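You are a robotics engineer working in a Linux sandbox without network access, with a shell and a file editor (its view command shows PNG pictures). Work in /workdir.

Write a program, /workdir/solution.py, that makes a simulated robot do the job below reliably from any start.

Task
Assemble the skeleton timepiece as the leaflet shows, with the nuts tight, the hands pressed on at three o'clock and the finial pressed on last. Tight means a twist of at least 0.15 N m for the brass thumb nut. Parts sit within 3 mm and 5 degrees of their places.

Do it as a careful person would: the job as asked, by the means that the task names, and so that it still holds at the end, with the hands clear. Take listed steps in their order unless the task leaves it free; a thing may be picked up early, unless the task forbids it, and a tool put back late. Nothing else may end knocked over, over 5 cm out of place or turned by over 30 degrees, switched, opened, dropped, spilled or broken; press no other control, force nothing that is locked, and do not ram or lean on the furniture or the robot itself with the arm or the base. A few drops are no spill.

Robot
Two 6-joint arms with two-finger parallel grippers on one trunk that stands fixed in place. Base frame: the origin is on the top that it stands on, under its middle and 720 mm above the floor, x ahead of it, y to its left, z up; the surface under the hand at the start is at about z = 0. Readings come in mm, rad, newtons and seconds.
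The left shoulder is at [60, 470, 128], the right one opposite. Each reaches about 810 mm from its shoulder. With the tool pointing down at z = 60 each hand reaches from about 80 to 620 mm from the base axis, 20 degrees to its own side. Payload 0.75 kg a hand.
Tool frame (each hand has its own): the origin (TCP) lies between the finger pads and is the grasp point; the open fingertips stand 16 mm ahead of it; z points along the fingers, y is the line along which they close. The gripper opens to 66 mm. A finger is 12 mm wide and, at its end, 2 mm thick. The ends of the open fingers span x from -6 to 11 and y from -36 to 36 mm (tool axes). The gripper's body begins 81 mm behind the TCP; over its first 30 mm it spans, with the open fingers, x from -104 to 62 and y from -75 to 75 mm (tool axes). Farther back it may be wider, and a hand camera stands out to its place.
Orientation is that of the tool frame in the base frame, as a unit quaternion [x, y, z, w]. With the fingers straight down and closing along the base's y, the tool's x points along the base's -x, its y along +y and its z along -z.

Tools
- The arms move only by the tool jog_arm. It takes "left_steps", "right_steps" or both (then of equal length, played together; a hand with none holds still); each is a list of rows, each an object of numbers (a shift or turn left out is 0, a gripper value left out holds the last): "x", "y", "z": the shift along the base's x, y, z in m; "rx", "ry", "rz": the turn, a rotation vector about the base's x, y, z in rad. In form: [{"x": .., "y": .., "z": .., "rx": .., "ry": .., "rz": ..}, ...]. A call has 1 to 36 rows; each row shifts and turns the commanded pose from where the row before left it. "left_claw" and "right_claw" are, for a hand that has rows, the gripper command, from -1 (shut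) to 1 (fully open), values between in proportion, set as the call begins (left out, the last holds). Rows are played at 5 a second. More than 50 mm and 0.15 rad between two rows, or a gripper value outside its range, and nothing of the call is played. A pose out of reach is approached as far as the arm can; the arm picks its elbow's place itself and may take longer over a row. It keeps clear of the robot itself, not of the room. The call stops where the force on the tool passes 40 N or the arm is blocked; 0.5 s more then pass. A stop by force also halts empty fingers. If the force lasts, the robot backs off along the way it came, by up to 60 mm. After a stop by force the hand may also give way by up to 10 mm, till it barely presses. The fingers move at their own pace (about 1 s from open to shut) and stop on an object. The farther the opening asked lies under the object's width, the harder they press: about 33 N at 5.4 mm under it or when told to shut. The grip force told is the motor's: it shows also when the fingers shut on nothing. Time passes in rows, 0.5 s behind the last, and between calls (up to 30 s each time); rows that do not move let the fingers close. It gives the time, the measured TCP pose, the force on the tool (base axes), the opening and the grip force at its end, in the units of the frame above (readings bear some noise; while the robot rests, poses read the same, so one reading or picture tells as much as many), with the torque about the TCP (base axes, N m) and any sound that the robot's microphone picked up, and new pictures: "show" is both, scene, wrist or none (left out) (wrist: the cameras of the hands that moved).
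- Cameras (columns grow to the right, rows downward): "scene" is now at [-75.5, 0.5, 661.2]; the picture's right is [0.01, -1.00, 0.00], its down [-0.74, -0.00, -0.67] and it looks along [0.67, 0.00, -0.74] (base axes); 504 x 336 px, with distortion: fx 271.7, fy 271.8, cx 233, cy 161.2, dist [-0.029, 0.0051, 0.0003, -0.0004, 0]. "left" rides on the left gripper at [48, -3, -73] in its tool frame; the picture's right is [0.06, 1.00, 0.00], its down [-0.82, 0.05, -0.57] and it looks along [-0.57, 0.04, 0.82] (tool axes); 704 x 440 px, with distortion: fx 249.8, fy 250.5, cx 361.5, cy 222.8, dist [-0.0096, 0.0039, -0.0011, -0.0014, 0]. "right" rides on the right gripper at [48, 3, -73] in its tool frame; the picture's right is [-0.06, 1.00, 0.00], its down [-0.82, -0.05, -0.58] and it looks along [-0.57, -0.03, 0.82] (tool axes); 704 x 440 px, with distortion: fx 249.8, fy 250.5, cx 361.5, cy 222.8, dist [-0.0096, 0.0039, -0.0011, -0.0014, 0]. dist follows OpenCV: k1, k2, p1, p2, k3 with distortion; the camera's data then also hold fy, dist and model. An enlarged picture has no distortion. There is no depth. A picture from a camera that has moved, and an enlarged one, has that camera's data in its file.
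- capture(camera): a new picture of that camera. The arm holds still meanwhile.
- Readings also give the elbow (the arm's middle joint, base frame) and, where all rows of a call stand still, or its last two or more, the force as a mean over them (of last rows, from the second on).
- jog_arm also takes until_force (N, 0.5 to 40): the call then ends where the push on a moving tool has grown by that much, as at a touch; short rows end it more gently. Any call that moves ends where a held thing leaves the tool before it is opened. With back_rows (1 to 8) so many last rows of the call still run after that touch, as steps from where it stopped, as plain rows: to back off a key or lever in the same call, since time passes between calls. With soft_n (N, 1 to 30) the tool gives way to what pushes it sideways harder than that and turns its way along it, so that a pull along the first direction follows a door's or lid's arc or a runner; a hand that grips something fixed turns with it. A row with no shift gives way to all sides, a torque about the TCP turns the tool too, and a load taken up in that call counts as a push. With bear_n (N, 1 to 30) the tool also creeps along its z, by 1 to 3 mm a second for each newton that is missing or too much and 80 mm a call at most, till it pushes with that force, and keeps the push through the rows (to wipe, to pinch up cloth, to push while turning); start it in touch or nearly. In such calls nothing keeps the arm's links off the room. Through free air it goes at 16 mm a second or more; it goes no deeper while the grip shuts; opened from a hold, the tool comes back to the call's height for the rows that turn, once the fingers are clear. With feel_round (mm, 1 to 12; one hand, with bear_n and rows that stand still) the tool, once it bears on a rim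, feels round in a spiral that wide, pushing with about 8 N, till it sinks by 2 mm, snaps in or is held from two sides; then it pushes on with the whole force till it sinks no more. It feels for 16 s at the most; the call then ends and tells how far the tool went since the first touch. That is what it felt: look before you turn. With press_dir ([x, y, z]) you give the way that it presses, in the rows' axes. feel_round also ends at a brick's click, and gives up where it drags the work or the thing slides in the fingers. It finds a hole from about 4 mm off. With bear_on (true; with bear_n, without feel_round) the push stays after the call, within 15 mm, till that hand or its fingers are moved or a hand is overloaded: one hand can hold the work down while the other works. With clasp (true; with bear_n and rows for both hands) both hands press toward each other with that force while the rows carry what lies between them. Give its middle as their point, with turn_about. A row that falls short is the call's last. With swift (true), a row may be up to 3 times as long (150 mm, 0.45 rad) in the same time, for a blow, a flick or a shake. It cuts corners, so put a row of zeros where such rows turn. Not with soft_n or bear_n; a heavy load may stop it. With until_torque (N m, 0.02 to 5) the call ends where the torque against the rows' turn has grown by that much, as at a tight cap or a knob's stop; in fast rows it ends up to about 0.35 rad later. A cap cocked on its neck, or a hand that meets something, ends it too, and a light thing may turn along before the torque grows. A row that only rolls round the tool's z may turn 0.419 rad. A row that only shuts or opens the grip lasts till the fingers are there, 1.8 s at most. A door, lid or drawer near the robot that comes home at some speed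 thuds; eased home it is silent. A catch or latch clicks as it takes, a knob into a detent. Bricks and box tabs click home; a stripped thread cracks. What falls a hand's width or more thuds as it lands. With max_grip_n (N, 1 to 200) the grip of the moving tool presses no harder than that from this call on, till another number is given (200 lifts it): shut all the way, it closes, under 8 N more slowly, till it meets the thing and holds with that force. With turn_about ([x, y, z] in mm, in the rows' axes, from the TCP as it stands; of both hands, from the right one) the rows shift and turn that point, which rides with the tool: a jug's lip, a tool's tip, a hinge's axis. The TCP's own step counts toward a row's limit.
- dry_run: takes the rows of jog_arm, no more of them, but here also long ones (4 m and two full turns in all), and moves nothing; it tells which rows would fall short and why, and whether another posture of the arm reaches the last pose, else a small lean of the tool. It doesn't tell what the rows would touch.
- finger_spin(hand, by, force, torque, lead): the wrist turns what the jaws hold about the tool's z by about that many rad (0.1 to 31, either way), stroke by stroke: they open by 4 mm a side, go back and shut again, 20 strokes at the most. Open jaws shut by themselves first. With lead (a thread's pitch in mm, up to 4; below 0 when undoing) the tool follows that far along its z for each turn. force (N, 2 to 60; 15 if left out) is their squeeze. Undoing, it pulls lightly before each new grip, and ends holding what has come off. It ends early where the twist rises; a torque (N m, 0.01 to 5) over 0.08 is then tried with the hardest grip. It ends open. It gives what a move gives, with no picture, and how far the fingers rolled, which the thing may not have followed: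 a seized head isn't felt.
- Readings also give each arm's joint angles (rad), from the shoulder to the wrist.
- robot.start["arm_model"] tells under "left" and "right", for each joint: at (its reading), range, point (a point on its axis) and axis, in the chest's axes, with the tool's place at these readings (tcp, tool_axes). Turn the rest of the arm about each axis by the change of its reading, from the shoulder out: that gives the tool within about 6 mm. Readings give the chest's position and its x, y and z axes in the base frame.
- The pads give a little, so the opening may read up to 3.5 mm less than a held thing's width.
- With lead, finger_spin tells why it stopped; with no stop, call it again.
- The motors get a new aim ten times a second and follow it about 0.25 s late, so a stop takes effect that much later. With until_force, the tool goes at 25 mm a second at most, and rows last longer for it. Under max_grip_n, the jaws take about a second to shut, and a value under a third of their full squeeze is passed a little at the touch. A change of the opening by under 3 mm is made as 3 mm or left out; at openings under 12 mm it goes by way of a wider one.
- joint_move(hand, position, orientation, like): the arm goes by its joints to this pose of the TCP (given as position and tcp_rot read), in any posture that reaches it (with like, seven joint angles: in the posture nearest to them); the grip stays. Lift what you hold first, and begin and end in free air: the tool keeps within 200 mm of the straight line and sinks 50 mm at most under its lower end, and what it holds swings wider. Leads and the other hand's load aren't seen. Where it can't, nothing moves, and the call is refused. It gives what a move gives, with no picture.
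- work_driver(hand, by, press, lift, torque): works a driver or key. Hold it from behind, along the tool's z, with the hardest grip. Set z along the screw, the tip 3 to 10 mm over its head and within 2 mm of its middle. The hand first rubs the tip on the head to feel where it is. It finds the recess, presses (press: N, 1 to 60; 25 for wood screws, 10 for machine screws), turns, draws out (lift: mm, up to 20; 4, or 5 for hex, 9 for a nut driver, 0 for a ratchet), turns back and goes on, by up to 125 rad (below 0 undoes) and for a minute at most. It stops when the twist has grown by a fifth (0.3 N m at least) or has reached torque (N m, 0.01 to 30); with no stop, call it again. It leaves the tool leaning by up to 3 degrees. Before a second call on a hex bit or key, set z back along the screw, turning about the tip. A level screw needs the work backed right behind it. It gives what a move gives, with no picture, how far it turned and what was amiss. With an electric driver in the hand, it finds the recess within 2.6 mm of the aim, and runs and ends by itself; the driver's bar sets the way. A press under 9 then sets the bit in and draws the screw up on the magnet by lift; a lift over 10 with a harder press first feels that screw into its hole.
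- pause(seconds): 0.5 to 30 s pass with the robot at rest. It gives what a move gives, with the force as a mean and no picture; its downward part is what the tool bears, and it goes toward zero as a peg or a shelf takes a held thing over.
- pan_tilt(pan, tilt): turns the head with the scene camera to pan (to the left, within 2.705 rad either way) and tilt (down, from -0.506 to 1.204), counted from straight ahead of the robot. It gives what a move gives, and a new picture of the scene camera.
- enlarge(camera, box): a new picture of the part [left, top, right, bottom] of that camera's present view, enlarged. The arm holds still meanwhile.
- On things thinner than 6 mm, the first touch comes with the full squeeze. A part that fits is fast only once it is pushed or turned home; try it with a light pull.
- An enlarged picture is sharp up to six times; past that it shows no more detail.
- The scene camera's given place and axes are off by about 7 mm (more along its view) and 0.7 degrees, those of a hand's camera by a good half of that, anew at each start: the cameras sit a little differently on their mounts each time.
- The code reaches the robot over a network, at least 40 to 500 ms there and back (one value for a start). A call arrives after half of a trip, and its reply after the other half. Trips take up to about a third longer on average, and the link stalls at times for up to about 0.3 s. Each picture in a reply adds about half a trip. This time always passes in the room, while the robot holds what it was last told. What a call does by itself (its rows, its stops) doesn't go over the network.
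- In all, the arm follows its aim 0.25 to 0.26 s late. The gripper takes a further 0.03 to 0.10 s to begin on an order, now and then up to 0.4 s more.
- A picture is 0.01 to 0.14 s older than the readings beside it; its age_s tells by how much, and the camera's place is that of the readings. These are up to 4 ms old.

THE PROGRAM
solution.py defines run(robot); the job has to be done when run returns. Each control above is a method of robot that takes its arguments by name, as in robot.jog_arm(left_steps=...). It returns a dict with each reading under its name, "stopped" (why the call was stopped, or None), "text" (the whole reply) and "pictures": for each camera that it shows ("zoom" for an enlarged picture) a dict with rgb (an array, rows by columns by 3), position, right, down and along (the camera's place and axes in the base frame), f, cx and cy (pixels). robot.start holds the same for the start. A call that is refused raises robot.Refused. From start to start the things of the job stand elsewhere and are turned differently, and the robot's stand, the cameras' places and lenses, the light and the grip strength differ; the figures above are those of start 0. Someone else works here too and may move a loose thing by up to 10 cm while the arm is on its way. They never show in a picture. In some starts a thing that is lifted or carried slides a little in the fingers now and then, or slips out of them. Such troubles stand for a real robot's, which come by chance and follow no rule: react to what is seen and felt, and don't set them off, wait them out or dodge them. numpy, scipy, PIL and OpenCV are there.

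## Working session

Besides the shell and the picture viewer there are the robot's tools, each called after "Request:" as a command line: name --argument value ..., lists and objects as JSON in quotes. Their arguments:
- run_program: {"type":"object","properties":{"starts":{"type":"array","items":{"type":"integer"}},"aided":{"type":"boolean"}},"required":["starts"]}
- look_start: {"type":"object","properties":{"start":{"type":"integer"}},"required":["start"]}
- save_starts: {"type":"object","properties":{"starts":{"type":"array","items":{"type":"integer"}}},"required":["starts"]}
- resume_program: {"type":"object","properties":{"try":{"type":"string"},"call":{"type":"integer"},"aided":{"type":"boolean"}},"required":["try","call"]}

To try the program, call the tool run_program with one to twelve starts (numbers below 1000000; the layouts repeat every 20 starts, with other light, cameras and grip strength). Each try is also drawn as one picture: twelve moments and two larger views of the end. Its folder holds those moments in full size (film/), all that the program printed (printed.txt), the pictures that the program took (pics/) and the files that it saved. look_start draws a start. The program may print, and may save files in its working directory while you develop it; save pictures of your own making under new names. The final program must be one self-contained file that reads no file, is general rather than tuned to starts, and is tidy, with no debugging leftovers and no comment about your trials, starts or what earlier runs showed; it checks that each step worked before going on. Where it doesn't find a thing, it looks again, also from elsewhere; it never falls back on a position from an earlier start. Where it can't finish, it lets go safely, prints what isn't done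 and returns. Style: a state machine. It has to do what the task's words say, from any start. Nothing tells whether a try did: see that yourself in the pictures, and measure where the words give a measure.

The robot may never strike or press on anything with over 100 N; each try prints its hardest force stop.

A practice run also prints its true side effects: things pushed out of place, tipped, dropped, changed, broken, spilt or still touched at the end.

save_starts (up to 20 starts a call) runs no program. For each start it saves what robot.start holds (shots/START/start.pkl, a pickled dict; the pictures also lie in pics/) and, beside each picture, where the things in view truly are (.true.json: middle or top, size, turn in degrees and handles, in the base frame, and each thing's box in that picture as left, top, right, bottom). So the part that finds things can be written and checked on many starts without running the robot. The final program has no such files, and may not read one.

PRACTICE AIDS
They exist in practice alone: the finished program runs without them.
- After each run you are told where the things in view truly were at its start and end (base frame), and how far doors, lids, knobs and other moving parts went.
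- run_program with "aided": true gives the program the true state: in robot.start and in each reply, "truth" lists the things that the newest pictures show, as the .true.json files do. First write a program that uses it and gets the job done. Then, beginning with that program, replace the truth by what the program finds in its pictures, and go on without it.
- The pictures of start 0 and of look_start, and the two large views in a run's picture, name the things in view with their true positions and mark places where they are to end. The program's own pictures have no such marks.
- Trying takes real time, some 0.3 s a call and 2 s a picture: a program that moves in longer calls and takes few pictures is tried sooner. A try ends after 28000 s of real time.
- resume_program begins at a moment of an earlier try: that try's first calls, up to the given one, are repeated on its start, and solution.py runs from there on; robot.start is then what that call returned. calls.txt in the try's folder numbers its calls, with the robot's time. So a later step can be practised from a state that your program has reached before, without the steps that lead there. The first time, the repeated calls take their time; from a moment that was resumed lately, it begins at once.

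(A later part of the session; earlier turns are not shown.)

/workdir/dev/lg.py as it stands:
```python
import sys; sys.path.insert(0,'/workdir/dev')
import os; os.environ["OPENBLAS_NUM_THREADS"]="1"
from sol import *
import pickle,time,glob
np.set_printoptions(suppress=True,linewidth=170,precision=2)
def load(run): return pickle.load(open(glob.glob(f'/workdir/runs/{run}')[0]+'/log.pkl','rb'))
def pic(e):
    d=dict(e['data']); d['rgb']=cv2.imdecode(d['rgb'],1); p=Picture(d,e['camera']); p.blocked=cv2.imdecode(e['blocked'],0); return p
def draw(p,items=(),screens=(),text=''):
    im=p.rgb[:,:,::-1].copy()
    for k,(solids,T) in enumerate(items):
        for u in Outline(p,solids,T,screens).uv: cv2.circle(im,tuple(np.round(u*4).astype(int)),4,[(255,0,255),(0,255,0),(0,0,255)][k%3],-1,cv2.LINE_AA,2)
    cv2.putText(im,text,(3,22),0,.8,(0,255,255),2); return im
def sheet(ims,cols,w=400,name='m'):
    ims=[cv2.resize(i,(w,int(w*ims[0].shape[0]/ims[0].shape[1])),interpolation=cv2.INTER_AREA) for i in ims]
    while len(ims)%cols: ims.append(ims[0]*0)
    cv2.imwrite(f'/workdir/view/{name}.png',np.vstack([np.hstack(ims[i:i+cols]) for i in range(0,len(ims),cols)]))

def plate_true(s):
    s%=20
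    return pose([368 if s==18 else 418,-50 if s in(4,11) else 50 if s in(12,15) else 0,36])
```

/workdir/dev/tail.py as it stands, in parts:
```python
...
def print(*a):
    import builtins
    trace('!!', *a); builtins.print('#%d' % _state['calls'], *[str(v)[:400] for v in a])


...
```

```bash
cd /workdir && cat src/k_handle.py src/l_fasten.py
```

```text
# ----------------------------------------------------------- handling a part

def surroundings(T, kind, margin):
    """Points round a part, for an enlarged picture to take in."""
    return (apply(T, kind.corners)[:, None] + margin * np.vstack([np.eye(3), -np.eye(3)])).reshape(-1, 3)


class Handling:
    """One arm carrying out one planned move of a part."""

    def __init__(self, scout, move):
        self.scout, self.scene = scout, scout.scene
        self.arm, self.part, self.kind, self.hold, self.goal = move.arm, move.part, move.part.kind, move.hold, move.goal
        self.part.T = self.part.T @ move.flip
        self.grip = self.planned_grip = move.grip
        self.final = move.final
        self.holding = self.on_post = self.tight = self.arm.snapped = False
        self.plate = self.scene.plate

    def aloft(self, T, height=CARRY_HEIGHT):
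        """A pose of the tool, raised till neither it nor the part could meet anything."""
        lowest = min(apply(T @ inv(self.grip), self.kind.corners)[:, 2].min(), apply(T, TIP)[2])
        return raised(T, max(height - lowest, 0))

    # Taking up

    def find_part(self, reach):
        """Finds the lying part anew, from where the hand is."""
        part = self.part
        picture = self.arm.picture(surroundings(part.T, self.kind, reach + 4))
        flat = abs(part.T[2, 2]) > 0.999
        fit = refine(picture, self.kind, part.T, self.scene.screens(part.middle, 60, part), reach, 0.01 if flat else 0.06, reach / 2, 0.7)
        trace('find', fit.support, fit.T[:3, 3], fit.T[:3, 3] - part.T[:3, 3], np.degrees(angle(fit.T[:3, 2], EZ))); mark((self.kind, fit.T))  #dev
        if fit.support < 0.45 * self.kind.plainness:
            return False
        part.T = turn_dial(picture, self.kind, fit.T)
        return True

    def reach_for(self, grip=None):
        """Brings the open fingers round the part, as planned or for another grip."""
        arm, part = self.arm, self.part
        self.grip = self.planned_grip if grip is None else grip
        self.scout.travel(arm, self.aloft(part.T @ self.grip), self.hold.opening)
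        tip = apply(part.T @ self.grip, TIP)[2]
        for lift, reach in (max(80 - tip, 40), 14), (apply(part.T, self.kind.corners)[:, 2].max() + 8 - tip, 4):
            arm.glide(raised(part.T @ self.grip, lift))
            if not self.find_part(reach):
                raise Mishap("it is not where it was")
        for lift, tolerance in (lift - 3, 1.5), (2, 1.5), (0, 1.1):
            T = raised(part.T @ self.grip, lift)
            for gain in (1, 0.7, 0.6, 0.6):
                miss = apply(arm.tool(), PAD) - apply(T, PAD)
                if np.hypot(*miss[:2]) < tolerance and abs(miss[2]) < 1.1 + lift / 2:
                    break
                arm.steer(T, PAD, 0.4 + lift / 6, gain)

    def shut(self, max_grip_n=200):
        arm = self.arm
        held = inv(arm.tool()) @ self.part.T
        arm.set_fingers(0, max_grip_n=max_grip_n)
        trace('shut', arm.opening, self.hold.width, (inv(self.part.T @ self.grip) @ arm.tool())[:3, 3], arm.force)  #dev
        if not self.hold.least < arm.opening < self.hold.width + 2.5:
            raise Mishap("the fingers did not close on the part")
        self.grip = inv(pose(-EY * apply(held @ self.grip, PAD)[1]) @ held)
        self.holding = True

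    def lift(self):
        arm = self.arm
        arm.follow(arm.line(arm.tool(), raised(arm.tool(), 30), 12) + arm.line(raised(arm.tool(), 30), self.aloft(arm.tool())))
        self.see_held(arm.picture(surroundings(arm.tool() @ inv(self.grip), self.kind, 8)))

    def see_held(self, picture, screens=()):
        """Finds how the part sits in the fingers. Unless it is plainly as it was, it is sought more widely."""
        tool = self.arm.tool()
        T, pad = tool @ inv(self.grip), apply(tool, PAD)
        axis, closing, away = T[:3, 2], tool[:3, 1], unit(pad - picture.eye)
        axes, rolls, fits = square_up(np.c_[cross(closing, axis), closing, axis]), self.kind in (ANCHOR, HOUR, MINUTE), []
        for spread in (1, 3):
            prior = stiffness([0.03, 0.05 * spread, 0.04 * spread ** rolls], [1.5 * spread, 1, 1.5 * spread], axes)
            steps = np.arange(-spread, spread + 1)
            guesses = [moved(T, np.r_[0.06 * i * closing + 0.09 * k * axis, 1.8 * j * away], pad)
                       for i, j, k in product(steps, steps, steps if rolls else [0]) if abs(i) + abs(j) + abs(k) <= 2 * spread]
            fit = seek_edges(picture, self.kind.solids, guesses, apply(self.grip, PAD), prior, 2 * spread, screens, 2 * spread, T)
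            fits.append((fit.support - 0.04 * spread, fit))
            if fit.support > 0.72 * self.kind.plainness:
                break
        fit = max(fits, key=lambda item: item[0])[1]
        change = inv(tool) @ fit.T @ inv(T) @ tool  #dev
        trace('held', fit.support, 'pad', apply(change, PAD) - PAD, 'turn', np.degrees(rotvec(change)), 'opening', self.arm.opening) if fit.support < 0.7 or np.abs(apply(change, PAD) - PAD).max() > 0.5 or np.abs(rotvec(change)).max() > 0.02 else 0; mark((self.kind, fit.T))  #dev
        if fit.support < 0.35 * self.kind.plainness:
            raise Mishap("the part is not seen in the fingers")
        self.part.T = turn_dial(picture, self.kind, fit.T)
        self.grip = inv(self.part.T) @ tool

    # Putting on a post

    def over(self, step, gap):
        """The tool's pose that holds the part's mouth so far above the post's tip."""
        return pose(self.bias) @ self.goal @ pose(EZ * (step.travel + gap)) @ self.grip

    def see_plate(self, picture):
        before = self.plate.T
        if not self.plate.update(picture, [(self.kind.solids, self.part.T)]):
            raise Mishap("the plate is not where it was")
        self.goal = self.plate.T @ inv(before) @ self.goal

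    def sight(self, step, span=50):
        """Sees plate and part in one picture, and notes where the part's mouth is from the post's tip."""
        arm = self.arm
        self.part.T = arm.tool() @ inv(self.grip)
        posts = apply(self.plate.T, [step.tip, self.plate.tip])
        picture = arm.picture(np.vstack([posts[0] + ring(span, -25, 8), posts[1] + ring(20, 0, 8),
                                         apply(self.part.T, np.vstack([step.mouth + ring(30, 15, 8), self.kind.corners]))]))
        self.see_held(picture, [(self.plate.shape, self.plate.T)])
        self.see_plate(picture)
        self.offset = apply(inv(self.plate.T), apply(self.part.T, step.mouth) - self.bias) - step.tip
        trace('offset', self.offset, 'tilt', np.degrees(rotvec(inv(self.goal) @ self.part.T)), arm.force)  #dev

    def track(self, step):
        """Begins to follow the plate, from where the scene has it."""
        self.goal = self.scene.plate.T @ inv(self.plate.T) @ self.goal
        self.plate, self.bias = Tracker(self.arm, self.scene.assembly(), self.scene.plate.T, step.tip), np.zeros(3)

    def align(self, step):
        arm = self.arm
        self.track(step)
        self.scout.travel(arm, self.aloft(self.over(step, 25)))
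        arm.glide(self.over(step, 22))
        self.sight(step, 200)
        arm.glide(self.over(step, 7), 8)
        self.sight(step)

    def hover(self, step, mouths, aside):
        """Brings the mouth into line with the post, a little above it."""
        for tolerance, gain in zip((0.5, 0.6, 0.7, 0.8, 1, 1.2, 1.5), (1, 0.7, 0.6, 0.6, 0.6, 0.6, 0.6)):
            tolerance = max(tolerance, np.linalg.norm(aside) / 3.5)
            if not 1.5 < self.offset[2] < 11:
                self.arm.sink(self.offset[2] - 6, PAD)
            elif np.hypot(*(self.offset - aside)[:2]) > tolerance:
                self.arm.steer(pose(aside) @ self.over(step, np.clip(self.offset[2], 4, 8)), mouths, 2.5, gain)
            else:
                return
            self.sight(step)

    def tap(self, step, mouths, aside):
        self.hover(step, mouths, aside)
        self.arm.sink(self.offset[2] + 9, PAD)
        self.sight(step)

    def back_off(self, step, trust):
        """Lifts the part off the post's tip. Where it was stopped tells how deep in the picture the tip truly is."""
        ray = apply(self.plate.T, step.tip) - self.arm.camera()[:3, 3]
        if abs(self.offset[2]) < 3.5:
            self.bias = self.bias + trust * self.offset[2] * ray / ray[2]
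        trace('blocked; bias', self.bias)  #dev
        self.arm.sink(-17, PAD, True)
        self.sight(step)

    def engage(self, step, mouths):
        """Taps the part onto the tip of a post. One that goes on only a little way first feels how high the tip is."""
        if step.bite < 3:
            self.tap(step, mouths, 4.3 * self.arm.tool()[:3, 1] * [1, 1, 0])
            self.back_off(step, 1)
        for aside in np.vstack([np.zeros((3, 3)), ring(1.3, 0, 4)]):
            self.tap(step, mouths, aside)
            if self.offset[2] > -step.bite:
                trace('stir')  #dev
                self.arm.stir()
                self.sight(step)
            if self.offset[2] < -step.bite:
                return
            self.back_off(step, 0.7 * (step.bite > 3))
        raise Mishap("the part did not go on its post")

    def slide_down(self, step, gap):
        arm = self.arm
        arm.follow(arm.line(arm.tool(arm.due), self.over(step, gap), 6), touching=True)
        self.sight(step)

    def insert(self, step):
        mouths = [apply(inv(self.grip), step.mouth)]
        self.engage(step, mouths)
        if self.kind is BRIDGE:
            self.slide_down(BRIDGE_END, 6)
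            self.engage(BRIDGE_END, mouths + [apply(inv(self.grip), BRIDGE_END.mouth)])
        self.on_post = True

    def seat(self, step):
        """Slides the part down to its seat. Where it hangs on the way, it is worked round till it drops."""
        if self.kind.keyed and self.kind is not BRIDGE and self.offset[2] + step.travel > 9:
            self.slide_down(step, 8 - step.travel)
            self.point(step)
        self.slide_down(step, (1.5 if step.fixing == "PRESS" else 0.5) - step.travel)
        self.point(step)
        for radius in (0, 1.5, 2.5, 3.5):
            gap = self.offset[2] + step.travel
            if gap < 3:
                break
            self.arm.sink(min(gap, 3), PAD, True)
            if radius:
                self.arm.wiggle(radius)
            self.sight(step)

    def point(self, step):
        """Turns the held part on its post till it points the right way."""
        arm = self.arm
        for _ in range(4 * (self.kind.keyed and self.kind is not BRIDGE)):
            error = rotvec(inv(self.goal) @ (self.see_seated(step).T if step.fixing == "PRESS" else self.part.T))[2]
            if abs(error) < rad(1.2) or arm.snapped:
                return
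            T = moved(arm.tool(arm.due), np.r_[-0.85 * error * EZ, 0, 0, 0], apply(self.goal, step.mouth))
            arm.follow([arm.joints(arm.reachable(T))] * 2, touching=True)
            self.sight(step)

    def bear_down(self, step, point, most):
        """Presses a little harder each time, till the part snaps home or the fingers slide."""
        arm = self.arm
        top = apply(arm.tool(), point)[2]
        for force in range(0, most, 3):
            if arm.snapped or apply(arm.tool(), point)[2] < top - 5:
                return
            arm.push(3, point)
            trace('  push', force + 3, 'sunk', top - apply(arm.tool(), point)[2], 'force', arm.force, _tr(_NAMES[self.kind.name]))  #dev
            if self.holding and not arm.snapped:
                self.point(step)

    def press(self, step):
        self.seat(step)
        self.bear_down(step, apply(inv(self.grip), step.mouth), 24)

    def tamp(self, step):
        """Presses on top of the free part with the fingertips, which straddle the pin if that stands out."""
        arm, corner = self.arm, TIP + EX * np.clip(20 * self.hold.pitch, -4, 4)
        self.withdraw()
        self.reach_for(pose(EZ * (self.kind.height + 3), self.planned_grip[:3, :3]) @ pose(-corner))
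        arm.set_fingers(0 if self.kind is FINIAL else 4.8)
        arm.sink(apply(inv(self.part.T) @ arm.tool(), corner)[2] - self.kind.height + 1, corner)
        self.bear_down(step, corner, 27)
        arm.relax()
        arm.sink(-8, corner)
        arm.set_fingers(self.hold.opening)

    def let_go(self):
        arm = self.arm
        arm.relax()
        arm.set_fingers(min(OPEN, self.hold.width + 8), max_grip_n=200)
        self.holding = False
        arm.glide(raised(arm.tool(), 25), 12)

    def see_seated(self, step):
        """Finds how high the part sits on its post and which way it points; gives its fit."""
        picture = self.arm.picture(surroundings(self.goal, self.kind, 25))
        self.part.T = self.part.T if self.holding else self.goal
        self.see_plate(picture)
        post, keyed = apply(self.plate.T, step.tip), self.kind in (ANCHOR, HOUR, MINUTE)
        guesses = [moved(self.goal, np.r_[EZ * yaw, EZ * height], post)
                   for height in np.arange(-2, 13, 2) for yaw in np.arange(-3 * keyed, 3 * keyed + 1) * 0.09]
        fit = seek_edges(picture, self.kind.solids, guesses, self.kind.centre, stiffness([0.02, 0.02, 0.1], [1, 1, 3]), 1.5,
                         [(self.plate.shape, self.plate.T)], 4)
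        fit.T = turn_dial(picture, self.kind, fit.T)
        trace('check', fit.support, (inv(self.goal) @ fit.T)[:3, 3], np.degrees(rotvec(inv(self.goal) @ fit.T)), _tr(_NAMES.get(self.kind.name, self.kind.name), self.goal[:3, 3])); mark((self.kind, fit.T))  #dev
        return fit

    def inspect(self, step, near):
        """How far the free part is above its seat, and how far it points aside.

        It is seen from where the hand is, if that is near, else from the side.
        """
        fit = self.see_seated(step) if near and self.kind is not BRIDGE else None
        for bearing in (0, 0.7 * self.arm.sign):
            if fit is None or fit.support < 0.5 * self.kind.plainness:
                self.withdraw()
                self.scout.view(self.arm, apply(self.goal, self.kind.centre), 215, bearing, rad(30), rad(20))
                fit = self.see_seated(step)
        if fit.support < 0.4 * self.kind.plainness:
            self.on_post = False
            raise Mishap("the part is not seen on its post")
        self.part.T, error = fit.T, inv(self.goal) @ fit.T
        return error[2, 3], abs(rotvec(error)[2]) * self.kind.keyed

    def plate_has_strayed(self):
        posts = [[*post, STUD_TOP] for post in STUDS]
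        return np.linalg.norm(apply(self.plate.T, posts) - apply(self.scene.plate.T, posts), axis=1).max() > 6

    # Putting on the bench

    def lay_down(self):
        arm = self.arm
        self.scout.travel(arm, self.aloft(self.goal @ self.grip))
        arm.glide(raised(self.goal @ self.grip, 25))
        self.see_held(arm.picture(surroundings(arm.tool() @ inv(self.grip), self.kind, 8)))
        for lift in (8, -2):
            arm.steer(raised(self.goal @ self.grip, lift), PAD)
        self.part.T = self.goal
        self.let_go()

    def choose_free_place(self):
        """Makes the goal a free place where the part can be laid as it is held."""
        tilts = self.kind.resting_tilts()
        ways = [(tilt, way) for tilt in tilts for way in (1, -1)]
        places = self.scene.free_places(self.part)
        goals = np.concatenate([lying(self.kind, place, way * tilt) for tilt, way in ways for place in places])
        spin = turn(EZ * -heading(cross(self.grip[:3, 1], EZ)))
        costs = pose_costs(self.arm, self.scene, goals @ spin @ self.grip, min(OPEN, self.hold.width + 8), 30, self.part)
        self.goal = goals[(costs + 20 * (goals[:, 2, 2] < 0.99)).argmin()] @ spin

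    def withdraw(self):
        """Lifts the hand straight up, clear of everything."""
        arm = self.arm
        for height in (CARRY_HEIGHT, CARRY_HEIGHT - 15, CARRY_HEIGHT - 30):
            T = self.aloft(arm.tool(), height) if self.holding else raised(arm.tool(), max(height - apply(arm.tool(), TIP)[2], 0))
            if arm.leeway(T) > 0:
                break
        arm.glide(T)


# ------------------------------------------------------- screwing, pressing

THREAD_PITCH, TIGHT = 1.0, 0.25


def plan_strokes(arms, scene, part, seat):
    """The move with the longest strokes on a nut, and the spins of one stroke (clockwise)."""
    best = (-NEVER,)
    for arm, pitch in product(arms, rad([0, 10, 20, 30, 40])):
        hold = Hold(NUT, NUT.bands[0], pitch, 10)
        poses = seat @ SPINS @ hold.T
        able = (pose_costs(arm, scene, poses, hold.opening, 40, part) < 12) & (arm.leeway(poses) > 0.17)
        able &= np.abs(arm.joints(poses)[:, 5]) < 2.6
        for first in np.flatnonzero(able):
            spins = (first - np.arange(len(SPINS))) % len(SPINS)
            spins = spins[:able[spins].argmin()]
            best = max(best, (len(spins) - 9 * pitch, arm, hold, SPINS[spins]), key=lambda plan: plan[0])
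    if best[0] < 0:
        raise Mishap("found no way to turn it")
    _, arm, hold, spins = best
    trace('strokes', arm.side, np.degrees(hold.pitch), len(spins))  #dev
    return Move(0, arm, part, hold, np.eye(4), spins[0] @ hold.T, seat), spins


class Screwing(Handling):
    """Runs a nut that stands on its stud down, stroke by stroke, and tightens it."""

    def __init__(self, scout, part, step):
        seat = scout.scene.plate.T @ step.seat
        part.T = raised(seat, np.clip(part.T[2, 3] - seat[2, 3], 0, 7))
        move, self.spins = plan_strokes(scout.arms, scout.scene, part, seat)
        super().__init__(scout, move)
        self.on_post = True
        self.track(step)

    def twist(self):
        """The torque in the wrist's last joint, with its friction (N m, clockwise)."""
        return -self.arm.torque @ self.arm.tool()[:3, 2]

    def stroke(self, height, brisk):
        """Joint angles along a stroke, with the nut's foot at this height."""
        poses = pose([*self.part.T[:2, 3], height], self.goal[:3, :3]) @ self.spins @ self.hold.T
        path = self.arm.joints(poses)
        return list(path[(len(path) - 1) % 2::2] if brisk and self.hold.pitch == 0 else path)

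    def wring(self, idle):
        """Twists with a firm grip, a little at a time; tells whether the nut withstands enough."""
        arm = self.arm
        arm.set_fingers(0, max_grip_n=26)
        start, twists = arm.tool(), [0]
        while np.linalg.norm(rotvec(arm.tool(arm.due) @ inv(start))) < 0.35:
            twists.append((self.twist() - idle) / np.cos(self.hold.pitch))
            trace('  wring', twists[-1], 'turned', np.degrees(rotvec(arm.tool() @ inv(start))), arm.force, arm.opening, _tr('brass thumb nut', self.goal[:3, 3]))  #dev
            if np.mean(twists[-2:]) > TIGHT:
                return True
            T = moved(arm.tool(arm.due), np.r_[-EZ * (0.03 if twists[-1] < TIGHT - 0.08 else 0.015), 0, 0, 0], self.part.middle)
            if arm.leeway(T) < 0.02:
                break
            arm.follow([arm.joints(T)] * 2, touching=True)
        return False

    def tighten(self):
        arm, seat, idle = self.arm, self.goal[2, 3], 0.1
        lead = THREAD_PITCH * (len(self.spins) - 1) / len(SPINS)
        self.reach_for()
        for _ in range(int(13 / lead)):
            if not self.find_part(3):
                raise Mishap("the nut is not seen on its stud")
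            height = self.part.T[2, 3]
            brisk = height - lead > seat + 1.3
            self.shut(8)
            if brisk:
                arm.follow(self.stroke(height - 2, True), touching=True, swift=True)
            else:
                arm.follow(self.stroke(height - 2, False), touching=True, until_torque=0.13)
            trace('stroke', height - seat, brisk, 'twist', self.twist(), arm.force, 'miss', apply(arm.tool(), PAD) - apply(arm.tool(arm.due), PAD), arm.opening, _tr('brass thumb nut', self.goal[:3, 3]))  #dev
            if not brisk and (arm.stopped or self.twist() > idle + 0.1) and self.wring(idle):
                self.tight = True
                return
            arm.set_fingers(self.hold.opening)
            self.holding = False
            back = self.stroke(max(height - lead, seat), True)[::-1]
            back = back[np.abs(np.array(back)[:, 5] - arm.q[5]).argmin():]
            arm.follow(back, swift=True)
            idle += 0.3 * (np.clip(-self.twist(), 0.05, 0.2) - idle)
        raise Mishap("it did not get tight")
```

```bash
cd /workdir && cat src/z_job.py dev/tail.py dev/e_press.py dev/build.py
```

```text
# --------------------------------------------------------------------- job

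MAX_MISHAPS, MAX_REGRIPS = 5, 5


class State(Enum):
    CALIBRATE = auto()
    SURVEY = auto()
    CHOOSE = auto()
    LOCATE = auto()
    SEARCH = auto()
    PICK = auto()
    RELAY = auto()
    ALIGN = auto()
    INSERT = auto()
    SEAT = auto()
    SCREW = auto()
    PRESS = auto()
    TAMP = auto()
    CHECK = auto()
    REGRIP = auto()
    RECOVER = auto()
    FINISH = auto()
    DONE = auto()


class Job:
    """The state machine. The method of each state does its work and gives the next state."""

    def __init__(self, robot):
        self.scout = Scout(robot)
        self.scene = self.scout.scene
        self.done = self.mishaps = self.searches = self.regrips = 0
        self.handling = self.last_seen = None
        self.plate_in_doubt, self.faults = False, []

    def run(self, state=State.CALIBRATE):
        while state is not State.DONE:
            try:
                state = getattr(self, state.name.lower())()
            except Mishap as mishap:
                print(f"step {self.done + 1}, {state.name.lower()}: {mishap}")
                if self.done >= FRAGILE: return  #dev
                self.mishaps += 1
                self.plate_in_doubt |= state in (State.ALIGN, State.INSERT, State.SEAT, State.SCREW, State.PRESS, State.TAMP, State.CHECK)
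                if self.mishaps > MAX_MISHAPS + 3:
                    state = State.FINISH
                elif state not in (State.CALIBRATE, State.SURVEY):
                    state = State.RECOVER

    @property
    def step(self):
        return LEAFLET[self.done]

    def calibrate(self):
        for arm in self.scout.arms:
            self.scout.rest(arm)
        for arm in self.scout.arms:
            self.scout.calibrate(arm)
        return State.SURVEY

    def survey(self):
        self.scout.survey(KINDS + [BRIDGE])
        trace('missing', [kind.name for kind in self.scout.missing(KINDS + [BRIDGE])], len(self.scene.parts))  #dev
        return State.CHOOSE

    def choose(self):
        if self.done == STOP: return State.DONE  #dev
        if self.done == len(LEAFLET) or self.mishaps > MAX_MISHAPS:
            return State.FINISH
        if self.plate_in_doubt:
            return State.LOCATE
        if self.handling:
            return State.CHECK
        parts = [part for part in self.scene.parts if part.kind is self.step.kind and not part.mounted]
        if not parts:
            return State.SEARCH
        move = min((plan_move(self.scout.arms, self.scene, part, self.step) for part in parts), key=lambda move: move.cost)
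        if move.cost >= NEVER:
            self.lose(move.part)
            raise Mishap("found no way to take it")
        trace('==', self.step.kind.name, move.arm.side, 'final' if move.final else 'relay', 'cost', move.cost, 'pitch', round(np.degrees(move.hold.pitch)), 'h', apply(move.hold.T, PAD)[2])  #dev
        self.handling = Handling(self.scout, move)
        return State.PICK

    def locate(self):
        self.scout.locate_plate()
        self.plate_in_doubt = False
        return State.CHOOSE

    def lose(self, part):
        self.scene.parts.remove(part)
        self.last_seen = np.r_[part.middle[:2], 20]

    def search(self):
        """Looks for the step's part: where it was last seen, round there, then everywhere from other sides."""
        self.searches += 1
        wanted, bearing = [self.step.kind], (0, 0.8, -0.8)[self.searches % 3]
        if self.searches > 8:
            return State.FINISH
        if self.last_seen is None:
            self.scout.survey(wanted, bearing)
        else:
            self.scout.sweep([self.last_seen], wanted)
            if self.scout.missing(wanted):
                self.scout.sweep(self.last_seen + ring(110, 0, 4, 0.5), wanted, bearing)
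            self.last_seen = None
        return State.CHOOSE

    def pick(self):
        self.handling.reach_for()
        self.handling.shut()
        self.handling.lift()
        return State.ALIGN if self.handling.final else State.RELAY

    def relay(self):
        self.handling.lay_down()
        self.handling.withdraw()
        self.handling = None
        return State.CHOOSE

    def align(self):
        self.handling.align(self.step)
        return State.INSERT

    def insert(self):
        self.handling.insert(self.step)
        return State[self.step.fixing]

    def seat(self):
        self.handling.seat(self.step)
        return State.CHECK

    def screw(self):
        if self.handling.holding:
            self.handling.let_go()
        self.handling.withdraw()
        self.handling = Screwing(self.scout, self.handling.part, self.step)
        self.handling.tighten()
        return State.CHECK

    def press(self):
        self.handling.press(self.step)
        return State.CHECK

    def tamp(self):
        self.handling.tamp(self.step)
        return State.CHECK

    def check(self):
        """Lets go and looks. A part that is not as it should be is worked on again, unless it is fast."""
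        handling, near, name = self.handling, self.handling.holding, self.step.kind.name
        if near:
            handling.let_go()
        else:
            handling.track(self.step)
        gap, askew = handling.inspect(self.step, near)
        fixed = {"SEAT": True, "SCREW": handling.tight, "PRESS": handling.arm.snapped}[self.step.fixing]
        if self.step.fixing == "PRESS" and fixed:
            self.faults += [f"the {name} points aside"] * bool(askew > rad(5))
        elif gap > 2.2 or askew > rad(3) or not fixed:
            self.regrips += 1
            if self.regrips <= MAX_REGRIPS:
                return State.TAMP if self.step.fixing == "PRESS" and gap < 5 and askew < rad(2.5) else State.REGRIP
            if gap > 3:
                return State.FINISH
            self.faults.append(f"the {name} may be loose or point aside")
        handling.part.T, handling.part.mounted = self.scene.plate.T @ inv(handling.plate.T) @ handling.goal, True
        self.plate_in_doubt = handling.plate_has_strayed()
        self.done += 1
        self.mishaps = self.searches = self.regrips = 0
        self.handling = self.last_seen = None
        handling.withdraw()
        return State.CHOOSE

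    def regrip(self):
        """Takes hold again of a part that sits badly on its post."""
        if self.step.kind is not NUT:
            self.handling.withdraw()
            self.handling.reach_for()
            self.handling.shut()
            self.handling.sight(self.step)
        return State[self.step.fixing]

    def recover(self):
        """Frees the hand. A part on its post stays there, one that is still held is laid aside, any other is sought anew."""
        handling = self.handling
        if handling:
            arm = handling.arm
            handling.holding &= arm.opening > handling.hold.least
            if handling.holding and not handling.on_post:
                handling.withdraw()
                handling.choose_free_place()
                return State.RELAY
            if handling.holding:
                handling.let_go()
            arm.set_fingers(handling.hold.opening)
            handling.withdraw()
            if not handling.on_post:
                self.lose(handling.part)
                self.handling = None
        return State.CHOOSE

    def finish(self):
        for arm in self.scout.arms:
            with suppress(Mishap):
                arm.set_fingers(OPEN)
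                arm.glide(raised(arm.tool(), max(CARRY_HEIGHT - apply(arm.tool(), TIP)[2], 0)))
            with suppress(Mishap):
                self.scout.rest(arm)
        if self.faults or self.done < len(LEAFLET):
            print("not done:", ", ".join(self.faults + [step.kind.name for step in LEAFLET[self.done:]]))
        return State.DONE


def run(robot):
    Job(robot).run()


# ======================================================= DEV TAIL (not part of the final program)
import pickle as _pk, sys as _sys, time as _time, traceback as _tb
np.set_printoptions(suppress=True, linewidth=170, precision=2)
_LOG = []
STOP, FRAGILE = map(int, open('/workdir/dev/stop.txt').read().split())
_NAMES = {'hour hand': 'short hour pointer', 'minute hand': 'long minute pointer', 'finial': 'brass finial'}
Job._defaults = dict(faults=[], plate_in_doubt=False, done=0, mishaps=0, searches=0, regrips=0, last_seen=None)
_state = dict(calls=0, truth=None, t=0)


class _Spy:
    def __init__(self, robot):
        self._r = robot; self.start = robot.start; self.Refused = robot.Refused

    def __getattr__(self, name):
        f = getattr(self._r, name)

        def call(**kw):
            r = f(**kw); _state['calls'] += 1; _state['t'] = r.get('t', _state['t'])
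            if r.get('truth'): _state['truth'] = r['truth']
            if r.get('stopped'): trace('!! stopped', name, r['stopped'][:150])
            _state['last'] = r
            odd = [l for l in r.get('text', '').splitlines() if any(w in l.lower() for w in ('sound', 'click', 'snap', 'thud', 'crack', 'heard'))]
            if odd: trace('sound', odd, {k: v for k, v in r.items() if 'sound' in k or 'heard' in k})
            return r
        return call


_picture = Arm.picture


def trace(*a):
    line = ' '.join(map(str, ['#%d' % _state['calls']] + ['%.2f' % v if isinstance(v, float) else np.round(v, 1) if isinstance(v, np.ndarray) else v for v in a]))
    open('trace.txt', 'a').write(' '.join(line.split()).replace('[ ', '[') + '\n')


def print(*a):
    import builtins
    trace('!!', *a); builtins.print('#%d' % _state['calls'], *[str(v)[:400] for v in a])


def _tr(name, near=None):
    T = [t for t in _state['truth'] or [] if t['name'] == name and (near is None or np.hypot(*(np.array(t['centre']) - near)[:2]) < 25)]
    return [(t['centre'], t['yaw'], t['tilt']) for t in T]


def mark(*items):
    """Notes shapes to draw on the newest logged picture."""
    _LOG[-1].setdefault('marks', []).extend((k.name, T.copy()) for k, T in items)


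def _logged(self, X=None, masked=True):
    p = _picture(self, X, masked); d = dict(list(_state['last']['pictures'].values())[0])
    d['rgb'] = cv2.imencode('.png', d['rgb'])[1]
    _LOG.append(dict(tag=_sys._getframe(1).f_code.co_name, call=_state['calls'], side=self.side, data=d, camera=p.camera, wide=X is None, q=self.q.copy(), aim=self.aim.copy(),
                     tool=self.tool(), opening=self.opening, mat=self.mat, mount=self.mount, errors=self.errors.copy(), blocked=cv2.imencode('.png', p.blocked)[1], truth=_state['last'].get('truth'), X=X))
    return p


Arm.picture = _logged
_run = run
_BYNAME = {k.name: k for k in KINDS + [BRIDGE, PLATE]}


def _dump(o):
    """Plain-data copy of the job (classes by name), so that it pickles whatever the module is called."""
    memo = {}
    def go(o):
        if id(o) in memo: return memo[id(o)]
        if isinstance(o, Enum): return ('__E', o.name)
        if isinstance(o, Kind): return ('__K', o.name)
        if isinstance(o, Step): return ('__S', LEAFLET.index(o))
        if isinstance(o, (list, tuple)): return type(o)(go(v) for v in o)
        if isinstance(o, dict): return {go(k): go(v) for k, v in o.items()}
        if type(o).__name__ in globals() and hasattr(o, '__dict__') and globals()[type(o).__name__] is type(o):
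            d = memo[id(o)] = {'__class': type(o).__name__}
            d.update({k: go(v) for k, v in o.__dict__.items() if k not in ('robot', 'tone', 'slopes')})
            return d
        return o
    return go(o)


def _undump(o, robot):
    memo = {}
    def go(o):
        if id(o) in memo: return memo[id(o)]
        if isinstance(o, tuple) and len(o) == 2 and isinstance(o[0], str) and o[0] == '__E': return State[o[1]]
        if isinstance(o, tuple) and len(o) == 2 and isinstance(o[0], str) and o[0] in ('__K', '__S'): return _BYNAME[o[1]] if o[0] == '__K' else LEAFLET[o[1]]
        if isinstance(o, (list, tuple)): return type(o)(go(v) for v in o)
        if isinstance(o, dict) and '__class' in o:
            x = memo[id(o)] = object.__new__(globals()[o['__class']])
            x.__dict__.update({k: go(v) for k, v in o.items() if k != '__class'})
            if isinstance(x, Arm): x.robot = robot
            if isinstance(x, Picture): x.slopes = {}
            return x
        if isinstance(o, dict): return {go(k): go(v) for k, v in o.items()}
        return o
    return go(o)


def _snap(job, tag=''):
    import gzip
    with gzip.open('snap_%d.pkl' % _state['calls'], 'wb', 1) as f: _pk.dump(_dump(job), f)


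def _resume(robot, run, call):
    import gzip
    _state['calls'] = call
    return _undump(_pk.load(gzip.open('/workdir/runs/%s/snap_%d.pkl' % (run, call))), robot)


def _snapping(name):
    f = getattr(Job, name, None)
    def g(self):
        _snap(self); _state['state'] = name
        open('snaps.txt', 'a').write('%d %s %s\n' % (_state['calls'], name, getattr(self, 'done', '')))
        return f(self)
    if f: setattr(Job, name, g)


for _n in ('choose', 'align', 'screw', 'press'): _snapping(_n)


def _job(robot):
    """The job and state of the snapshot named in dev/resume.txt."""
    run, call = open('/workdir/dev/resume.txt').read().split()[:2]
    job = Job.__new__(Job); job.__dict__.update(getattr(Job, '_defaults', {})); job.__dict__.update(_resume(robot, run, int(call)).__dict__)
    name = [l.split()[1] for l in open('/workdir/runs/%s/snaps.txt' % run) if l.split()[0] == call][-1]
    if job.handling and not hasattr(job.handling, 'planned_grip'): job.handling.planned_grip = job.handling.grip
    if name == 'choose' and job.handling and not getattr(job.handling, 'on_post', 0): job.handling = None
    if job.handling: job.handling.hold.least = 0.92 * job.handling.hold.width - 3.5; job.handling.__dict__ = {**dict(on_post=False, tight=False, plate=job.scene.plate), **job.handling.__dict__}
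    for arm in job.scout.arms:
        if arm.side + '_position' in robot.start: arm.note(robot.start)
        arm.snapped = getattr(arm, 'snapped', False)
        if not hasattr(arm, 'way'): del arm.play; arm.lose_aim(); arm.friction = np.array([6, 13, 8, 3, 2, 4]) / 1000
    return job, State[name.upper()]


def _main(robot):
    if '_experiment' in globals(): return _experiment(robot)
    if robot.start.get('t', 0) > 0.5:
        job, state = _job(robot); job.run(state)
    else: _run(robot)


def run(robot):
    t0 = _time.time()
    try:
        _main(_Spy(robot))
    except Exception:
        [print(l) for l in _tb.format_exc().splitlines()[-7:]]
    finally:
        _pk.dump(_LOG, open('log.pkl', 'wb'))
        print('calls', _state['calls'], 'pictures', len(_LOG), 'robot time', _state['t'], 'wall', round(_time.time() - t0), 'cpu', round(_time.process_time()))

LEAFLET[:] = LEAFLET[:11] + LEAFLET[14:] + [LEAFLET[13]]
_p = Handling.press


def _press(self, step):
    if self.kind is HOUR: return _p(self, step)
    self.seat(step)


Handling.press = _press
"""build.py            -> dev/sol.py only
build.py dev [exp.py] -> solution.py with dev tail (and an experiment)
build.py final        -> clean solution.py"""
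import glob,sys
src=''.join(open(f).read() for f in sorted(glob.glob('/workdir/src/*.py')))
open('/workdir/dev/sol.py','w').write(src)
if len(sys.argv)>1:
    if sys.argv[1]=='dev': src+=open('/workdir/dev/tail.py').read()+''.join(open(f).read() for f in sys.argv[2:])
    else: src=''.join(l for l in src.splitlines(True) if not l.rstrip().endswith('#dev'))
    open('/workdir/solution.py','w').write(src)
```

```bash
cd /workdir && ls dev runs | head -120 && cat dev/t22.py dev/t19.py dev/ed.py && python - <<'E'
import pickle
T=pickle.load(open('dev/truth20.pkl','rb'))
print(T[0][0].keys())
for s in sorted(T):
    out=[]
    for t in T[s]:
        c=t.get('centre')
        if c is None: continue
        if t['name'] in ('short hour pointer','long minute pointer','brass finial','brass thumb nut'):
            out.append((t['name'][:7],tuple(c),t.get('tilt')))
    print(s,out)
E
```

```text
dev:
__pycache__
build.py
cal012.pkl
cal1.py
ds.py
e1.py
e2.py
e_b.py
e_ik.py
e_n.py
e_n2.py
e_n3.py
e_press.py
ed.py
fing.py
geo0.py
geo1.py
geo2.py
geo3.py
geo4.pkl
geo4.py
ikp.py
j1.py
kin.py
lg.py
lib0.py
mlog.py
mont.py
p0.pkl
p1.pkl
parts0.py
parts1.py
parts2.py
parts3.py
pfit.py
plot.py
resume.txt
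sol.py
stop.txt
t1.py
t10.py
t11.py
t12.py
t13.py
t14.py
t15.py
t16.py
t17.py
t18.py
t19.py
t2.py
t20.py
t21.py
t22.py
t3.py
t4.py
t5.py
t6.py
t7.py
t8.py
t9.pkl
t9.py
tail.py
truth.py
truth20.pkl
v1.py
v2.py
vis0.py

runs:
002_start1
003_start0
004_start0
005_start0
006_start0
007_start0
008_start0
009_start0
010_start0
011_start0
011_start17
011_start9
012_start0
012_start10
012_start12
012_start15
012_start16
012_start17
012_start4
012_start9
013_start1
013_start2
013_start3
014_start3
015_start3
016_start3
017_start3
018_start3
019_start3
020_start3
021_start3
022_start3
023_start3
024_start13
024_start3
024_start4
024_start6
024_start7
025_start3
026_start3
027_start3
028_start3
029_start3
030_start3
031_start3
032_start3
033_start3
034_start3
from lg import *
G={}; exec(open('/workdir/solution.py').read(),G)
class R: start={}; Refused=Exception
ims=[]
for run,c in (('034_start3',622),('024_start6',511),('024_start7',548),('024_start13',558)):
    job=G['_resume'](R,run,c); S=job.scene
    m=S.maps[...,0]<0; (cx,cy),(w,h),a=cv2.minAreaRect(cv2.findNonZero(m.astype(np.uint8)))
    print(run,np.array([cx,cy])/BENCH_DENSITY-BENCH_HALF+BENCH[:2],w/BENCH_DENSITY,h/BENCH_DENSITY,a,S.plate.T[:2,3])
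    im=np.dstack([(S.maps[...,k]<0)*200 for k in range(3)]).astype(np.uint8)
    for p in S.parts: cv2.circle(im,tuple(int(v) for v in S.cells(p.middle)),3,(255,255,255),-1)
    ims.append(im)
cv2.imwrite('/workdir/view/m.png',np.hstack(ims))
from lg import *
src=open('/workdir/solution.py').read(); G={}; exec(src,G); G['trace']=print
class R: start={}; Refused=Exception
for run,c in (('024_start3',534),('024_start6',511),('024_start7',548),('024_start13',558)):
    job=G['_resume'](R,run,c); sc=job.scout; S=job.scene
    print(run,[p.kind.name[:4] for p in S.parts if not p.mounted])
    for st in G['LEAFLET'][11:]:
        P=[p for p in S.parts if p.kind is st.kind and not p.mounted]
        if not P: print('  missing',st.kind.name); continue
        t=time.time(); m=min((G['plan_move'](sc.arms,S,p,st) for p in P),key=lambda m:m.cost)
        print('  ',st.kind.name,m.part.T[:3,3].round(),round(np.degrees(angle(m.part.T[:3,2],EZ))),'cost %.1f'%m.cost,m.hold and (m.arm.side,m.final,round(np.degrees(m.hold.pitch)),apply(m.hold.T,PAD)[2].round(1),'cam dir',round(np.degrees(heading(m.grip[:3,0])))),'%.1fs'%(time.time()-t))
        m.part.T,m.part.mounted=S.plate.T@st.seat,True
def sub(f,a,b):
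    f='/workdir/src/'+f; s=open(f).read(); assert s.count(a)==1,(f,a,s.count(a)); open(f,'w').write(s.replace(a,b))
def between(f,a,b,new):
    f='/workdir/src/'+f; s=open(f).read(); i=s.index(a); j=s.index(b,i+1) if b else len(s); open(f,'w').write(s[:i]+new+s[j:])
dict_keys(['name', 'centre', 'size', 'yaw', 'tilt', 'foot_top_z', 'box'])
0 [('brass t', (257.0, -182.0, 17.0), 0), ('brass t', (326.0, -260.0, 17.0), 0), ('brass t', (316.0, -375.0, 17.0), 0), ('short h', (506.0, -158.0, 15.0), 0), ('long mi', (425.0, -282.0, 15.0), 0)]
1 [('brass t', (271.0, -180.0, 17.0), 0), ('brass t', (331.0, -242.0, 17.0), 0), ('brass t', (316.0, -330.0, 17.0), 0), ('short h', (406.0, -195.0, 15.0), 0), ('long mi', (368.0, -248.0, 15.0), 0), ('brass f', (499.0, -397.0, 6.0), 87)]
2 [('brass t', (269.0, -177.0, 17.0), 0), ('brass t', (321.0, -284.0, 17.0), 0), ('brass t', (316.0, -330.0, 17.0), 0), ('short h', (369.0, -195.0, 15.0), 0), ('long mi', (424.0, -329.0, 15.0), 0), ('brass f', (471.0, -323.0, 17.0), 0)]
3 [('brass t', (326.0, -190.0, 17.0), 0), ('brass t', (326.0, -260.0, 17.0), 0), ('brass t', (316.0, -330.0, 17.0), 0), ('short h', (366.0, -209.0, 15.0), 0), ('brass f', (486.0, -321.0, 17.0), 0), ('long mi', (501.0, -404.0, 5.0), 0)]
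4 [('brass t', (307.0, -217.0, 17.0), 0), ('brass t', (334.0, -340.0, 17.0), 0), ('brass t', (316.0, -380.0, 17.0), 0), ('short h', (419.0, -212.0, 15.0), 0), ('long mi', (363.0, -446.0, 5.0), 0), ('brass f', (510.0, -412.0, 17.0), 0)]
5 [('brass t', (254.0, -153.0, 17.0), 0), ('brass t', (328.0, -297.0, 17.0), 0), ('brass t', (334.0, -362.0, 17.0), 0), ('short h', (337.0, -199.0, 15.0), 0)]
6 [('brass t', (319.0, -144.0, 17.0), 0), ('brass t', (326.0, -260.0, 17.0), 0), ('brass t', (316.0, -330.0, 17.0), 0), ('short h', (502.0, -166.0, 15.0), 0), ('brass f', (480.0, -322.0, 17.0), 0), ('long mi', (513.0, -409.0, 5.0), 0)]
7 [('brass t', (232.0, -145.0, 17.0), 0), ('brass t', (326.0, -260.0, 17.0), 0), ('brass t', (316.0, -330.0, 17.0), 0), ('short h', (499.0, -176.0, 15.0), 0), ('long mi', (428.0, -217.0, 15.0), 0), ('brass f', (512.0, -333.0, 17.0), 0)]
8 [('brass t', (310.0, -155.0, 17.0), 0), ('brass t', (332.0, -271.0, 17.0), 0), ('brass t', (316.0, -330.0, 17.0), 0), ('short h', (342.0, -192.0, 15.0), 0)]
9 [('brass t', (326.0, -190.0, 17.0), 0), ('brass t', (326.0, -260.0, 17.0), 0), ('brass t', (316.0, -330.0, 17.0), 0), ('short h', (336.0, -157.0, 15.0), 0), ('long mi', (401.0, -236.0, 15.0), 0), ('brass f', (452.0, -327.0, 17.0), 0)]
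10 [('brass t', (241.0, -157.0, 17.0), 0), ('brass t', (326.0, -260.0, 17.0), 0), ('brass t', (334.0, -418.0, 7.0), 180), ('short h', (416.0, -179.0, 15.0), 0), ('brass f', (497.0, -319.0, 17.0), 0), ('long mi', (467.0, -383.0, 15.0), 0)]
11 [('brass t', (309.0, -225.0, 17.0), 0), ('brass t', (328.0, -333.0, 17.0), 0), ('brass t', (316.0, -380.0, 17.0), 0), ('short h', (461.0, -229.0, 15.0), 0), ('long mi', (492.0, -376.0, 15.0), 0), ('brass f', (523.0, -427.0, 17.0), 0)]
12 [('brass t', (326.0, -140.0, 17.0), 0), ('brass t', (326.0, -210.0, 17.0), 0), ('brass t', (314.0, -353.0, 11.0), 90), ('short h', (494.0, -105.0, 15.0), 0), ('long mi', (416.0, -200.0, 15.0), 0), ('brass f', (488.0, -280.0, 17.0), 0)]
13 [('brass t', (241.0, -175.0, 17.0), 0), ('brass t', (326.0, -260.0, 17.0), 0), ('brass t', (316.0, -330.0, 17.0), 0), ('short h', (416.0, -175.0, 15.0), 0), ('long mi', (485.0, -273.0, 15.0), 0), ('brass f', (447.0, -323.0, 17.0), 0)]
14 [('brass t', (234.0, -131.0, 17.0), 0), ('brass t', (297.0, -158.0, 17.0), 0), ('brass t', (316.0, -330.0, 17.0), 0), ('short h', (406.0, -195.0, 15.0), 0)]
15 [('brass t', (289.0, -136.0, 17.0), 0), ('brass t', (326.0, -210.0, 17.0), 0), ('brass t', (313.0, -348.0, 10.0), 59), ('short h', (397.0, -114.0, 15.0), 0), ('long mi', (366.0, -175.0, 15.0), 0), ('brass f', (481.0, -300.0, 17.0), 0)]
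16 [('brass t', (253.0, -171.0, 17.0), 0), ('brass t', (327.0, -204.0, 17.0), 0), ('brass t', (316.0, -330.0, 17.0), 0), ('short h', (457.0, -200.0, 15.0), 0), ('long mi', (426.0, -272.0, 15.0), 0)]
17 [('brass t', (250.0, -177.0, 17.0), 0), ('brass t', (326.0, -260.0, 17.0), 0), ('brass t', (327.0, -379.0, 17.0), 0), ('short h', (352.0, -192.0, 15.0), 0)]
18 [('brass t', (276.0, -260.0, 17.0), 0), ('brass t', (278.0, -302.0, 17.0), 0), ('short h', (372.0, -197.0, 15.0), 0), ('long mi', (399.0, -388.0, 15.0), 0), ('brass f', (400.0, -348.0, 17.0), 0)]
19 [('brass t', (326.0, -260.0, 17.0), 0), ('brass t', (330.0, -377.0, 17.0), 0), ('short h', (347.0, -200.0, 15.0), 0), ('long mi', (420.0, -224.0, 15.0), 0)]
```

```bash
cd /workdir && tail -60 runs/034_start3/trace.txt; ls runs/034_start3 runs/034_start3/film
```

```text
#504 offset [-0.4 0.1 4.8] tilt [-0.2 -0. -0.3] [2.7 -3.2 -4.4]
#506 offset [-1.1 0.1 -4.1] tilt [0.2 0.7 -0.3] [-2. 3.1 -1.4]
#508 offset [-0.1 -0.1 -43.9] tilt [-0.3 -0. 0.1] [9.9 -13.6 -3.7]
#514 plate 0.86 512 [0.2 1.5 0.7] [0.2 0.3 -0.3]
#514 check 0.92 [-0.3 -0.5 -0. ] [-0.2 1.4 0.1] [([396.0, 5.0, 85.0], -90.0, 0)]
#515 == clock face right final cost 2.69 pitch 20 h 7.33
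#519 find 0.91 [412.9 -378.1 12.3] [-0.2 -1.6 -0.3] 12.08
#521 find 0.90 [413.1 -378.3 12.5] [0.2 -0.1 0.1] 12.06
#527 shut 50.80 56 [-0.8 0.4 -1.4] [-1.2 -0.5 -0.4]
#532 plate 0.99 107 [-0.7 -2.3 2.3] [0.6 -1.1 -0.2]
#532 offset [5.3 2. 16.8] tilt [-0.5 1.2 -1.1] [13. 19.7 3.9]
#534 plate 1.00 94 [0. 0.2 -0.9] [0.2 -1. -0.2]
#534 offset [-1.2 0.6 8. ] tilt [0.3 -0.2 0.5] [12.1 17. 2.3]
#536 offset [-1.2 -0.2 3.9] tilt [0.3 -0.2 -0.1] [5.2 8.3 -0.4]
#538 offset [0.2 -0.2 2.8] tilt [0.5 -0.6 -0.8] [3.8 5.8 2.3]
#540 offset [-1.2 -1.1 -2. ] tilt [-0. -0.2 -0.8] [-4.6 -6.8 0.3]
#540 stir
#542 offset [0.8 0.7 -3.9] tilt [0. -0.6 -0.8] [-2.9 -4.8 -1.4]
#544 offset [0.2 1. -22.5] tilt [0.5 -0.3 0.2] [10.7 18.4 -0.9]
#546 offset [0.1 0.9 -27.6] tilt [0.6 -0.4 0.4] [1.9 4.4 3.6]
#548 offset [0.1 0.9 -29.4] tilt [0.4 -0.3 0.4] [-0.8 -0.3 0.8]
#551 offset [0.1 0.6 -35.4] tilt [-0.2 -0. 0. ] [3.2 2.8 -4.3]
#555 plate 0.88 169 [-0.1 -0.4 1.3] [0.1 -0.7 -0.2]
#555 check 0.85 [0.1 1.1 -2. ] [-0.1 0.6 -0.5] [([396.0, 37.0, 92.0], -90.0, 0)]
#556 == hour hand right relay cost 4.90 pitch 0 h 9.00
#559 find 0.86 [367.8 -213. 9.9] [-0.8 0.2 1.1] 0.25
#561 find 0.84 [367.9 -213.3 10. ] [0.1 -0.3 0.1] 0.49
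#568 shut 10.50 12.40 [-0.4 -0.6 -1.3] [1.8 1.8 -0.4]
#579 == hour hand right final cost 9.22 pitch 20 h 9.00
#582 find 0.89 [299.6 -12.5 9.2] [-0.4 -2.5 -0.8] 0.05
#584 find 0.85 [299.6 -12.4 9.1] [-0. 0. -0.1] 0.12
#591 shut 10.50 12.40 [0.5 -0.2 1.3] [0.2 -1.3 0. ]
#593 held 0.81 pad [-0.7 -0. -0.2] turn [-0.5 -0.1 -1.4] opening 10.50
#596 plate 0.89 203 [0.2 -2. 2.9] [0.5 -0.8 -0.1]
#596 offset [-0.4 3.9 19. ] tilt [-0.9 -1. -0.8] [-10.4 -16.7 -5.7]
#598 offset [2. 1.2 5.6] tilt [-0.3 0.2 0.3] [11.2 18.4 3.6]
#600 offset [0.8 -1.3 10.6] tilt [-0.2 0.1 0.6] [3.1 5. -2. ]
#602 offset [-0.1 0.4 8.3] tilt [-0.6 0.4 1.2] [-7.9 -10.5 -3.3]
#604 offset [1.1 1.1 -3.6] tilt [-0.7 -0.1 1. ] [0. 0.2 4.1]
#606 plate 0.85 151 [-0.1 0.1 -0.9] [0.4 -0.7 -0.2]
#606 offset [0.6 1.1 -15.7] tilt [0.7 0.3 -0.2] [11.2 18. 3. ]
#607 check 0.70 [-0.8 0.4 12.3] [0.5 0.2 -0.2] [([396.0, 32.0, 117.0], -90.0, 2)]
#609 offset [0.3 1. -25.2] tilt [0.3 -0.1 0.3] [-2.1 -2.1 2. ]
#610 check 0.75 [-0.9 0.2 2.5] [0.2 -0. 0.3] [([396.0, 32.0, 107.0], -90.0, 1)]
#611 push 3 sunk 2.28 force [3.1 5.8 5.6] [([396.0, 32.0, 105.0], -90.0, 1)]
#612 check 0.85 [-1. 0.3 0.4] [0.2 0. 0.4] [([396.0, 32.0, 105.0], -90.0, 1)]
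#613 push 6 sunk 2.48 force [2.3 5.7 8.8] [([396.0, 32.0, 105.0], -90.0, 1)]
#614 check 0.85 [-0.9 0.2 0.3] [0.2 -0.1 0.4] [([396.0, 32.0, 105.0], -90.0, 1)]
#615 push 9 sunk 2.48 force [0.3 2.5 9.3] [([396.0, 32.0, 105.0], -90.0, 1)]
#616 check 0.85 [-1. 0.2 0.2] [0.1 -0.1 0.6] [([396.0, 32.0, 105.0], -90.0, 1)]
#617 sound ['heard: snap'] {'heard': 'snap'}
#617 push 12 sunk 3.22 force [9.3 15.4 13.2] [([396.0, 32.0, 104.0], -90.0, 1)]
#621 check 0.81 [-1.8 0.7 -1.9] [-0.3 -0.4 -5.2] [([396.0, 32.0, 104.0], -90.0, 0)]
#622 == minute hand right relay cost 31.57 pitch 50 h 9.00
#625 find 0.87 [511. -397.4 1.5] [0.6 -1. 1.2] 0.35
#627 find 0.80 [511.1 -398. 1.8] [0.2 -0.6 0.3] 0.31
#637 shut 8.00 12.40 [-5.9 -1.6 -1.5] [-2.1 2.5 30. ]
#638 !! stopped jog_arm stopped in row 3 (right hand): the held thing left the tool; the commanded pose is now the measured one
#638 !! step 14, pick: stopped in row 3 (right hand): the held thing left the tool; the commanded pose is now the measured one
#638 !! calls 638 pictures 46 robot time 822.90 wall 571 cpu 39
runs/034_start3:
calls.txt
film
film.png
log.pkl
pics
printed.txt
snap_489.pkl
snap_515.pkl
snap_529.pkl
snap_556.pkl
snap_579.pkl
snap_593.pkl
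snap_604.pkl
snap_622.pkl
snaps.txt
solution.py
trace.txt

runs/034_start3/film:
00_625s.png
01_660s.png
02_660s.png
03_696s.png
04_696s.png
05_733s.png
06_733s.png
07_773s.png
08_773s.png
09_815s.png
10_815s.png
11_823s.png
```

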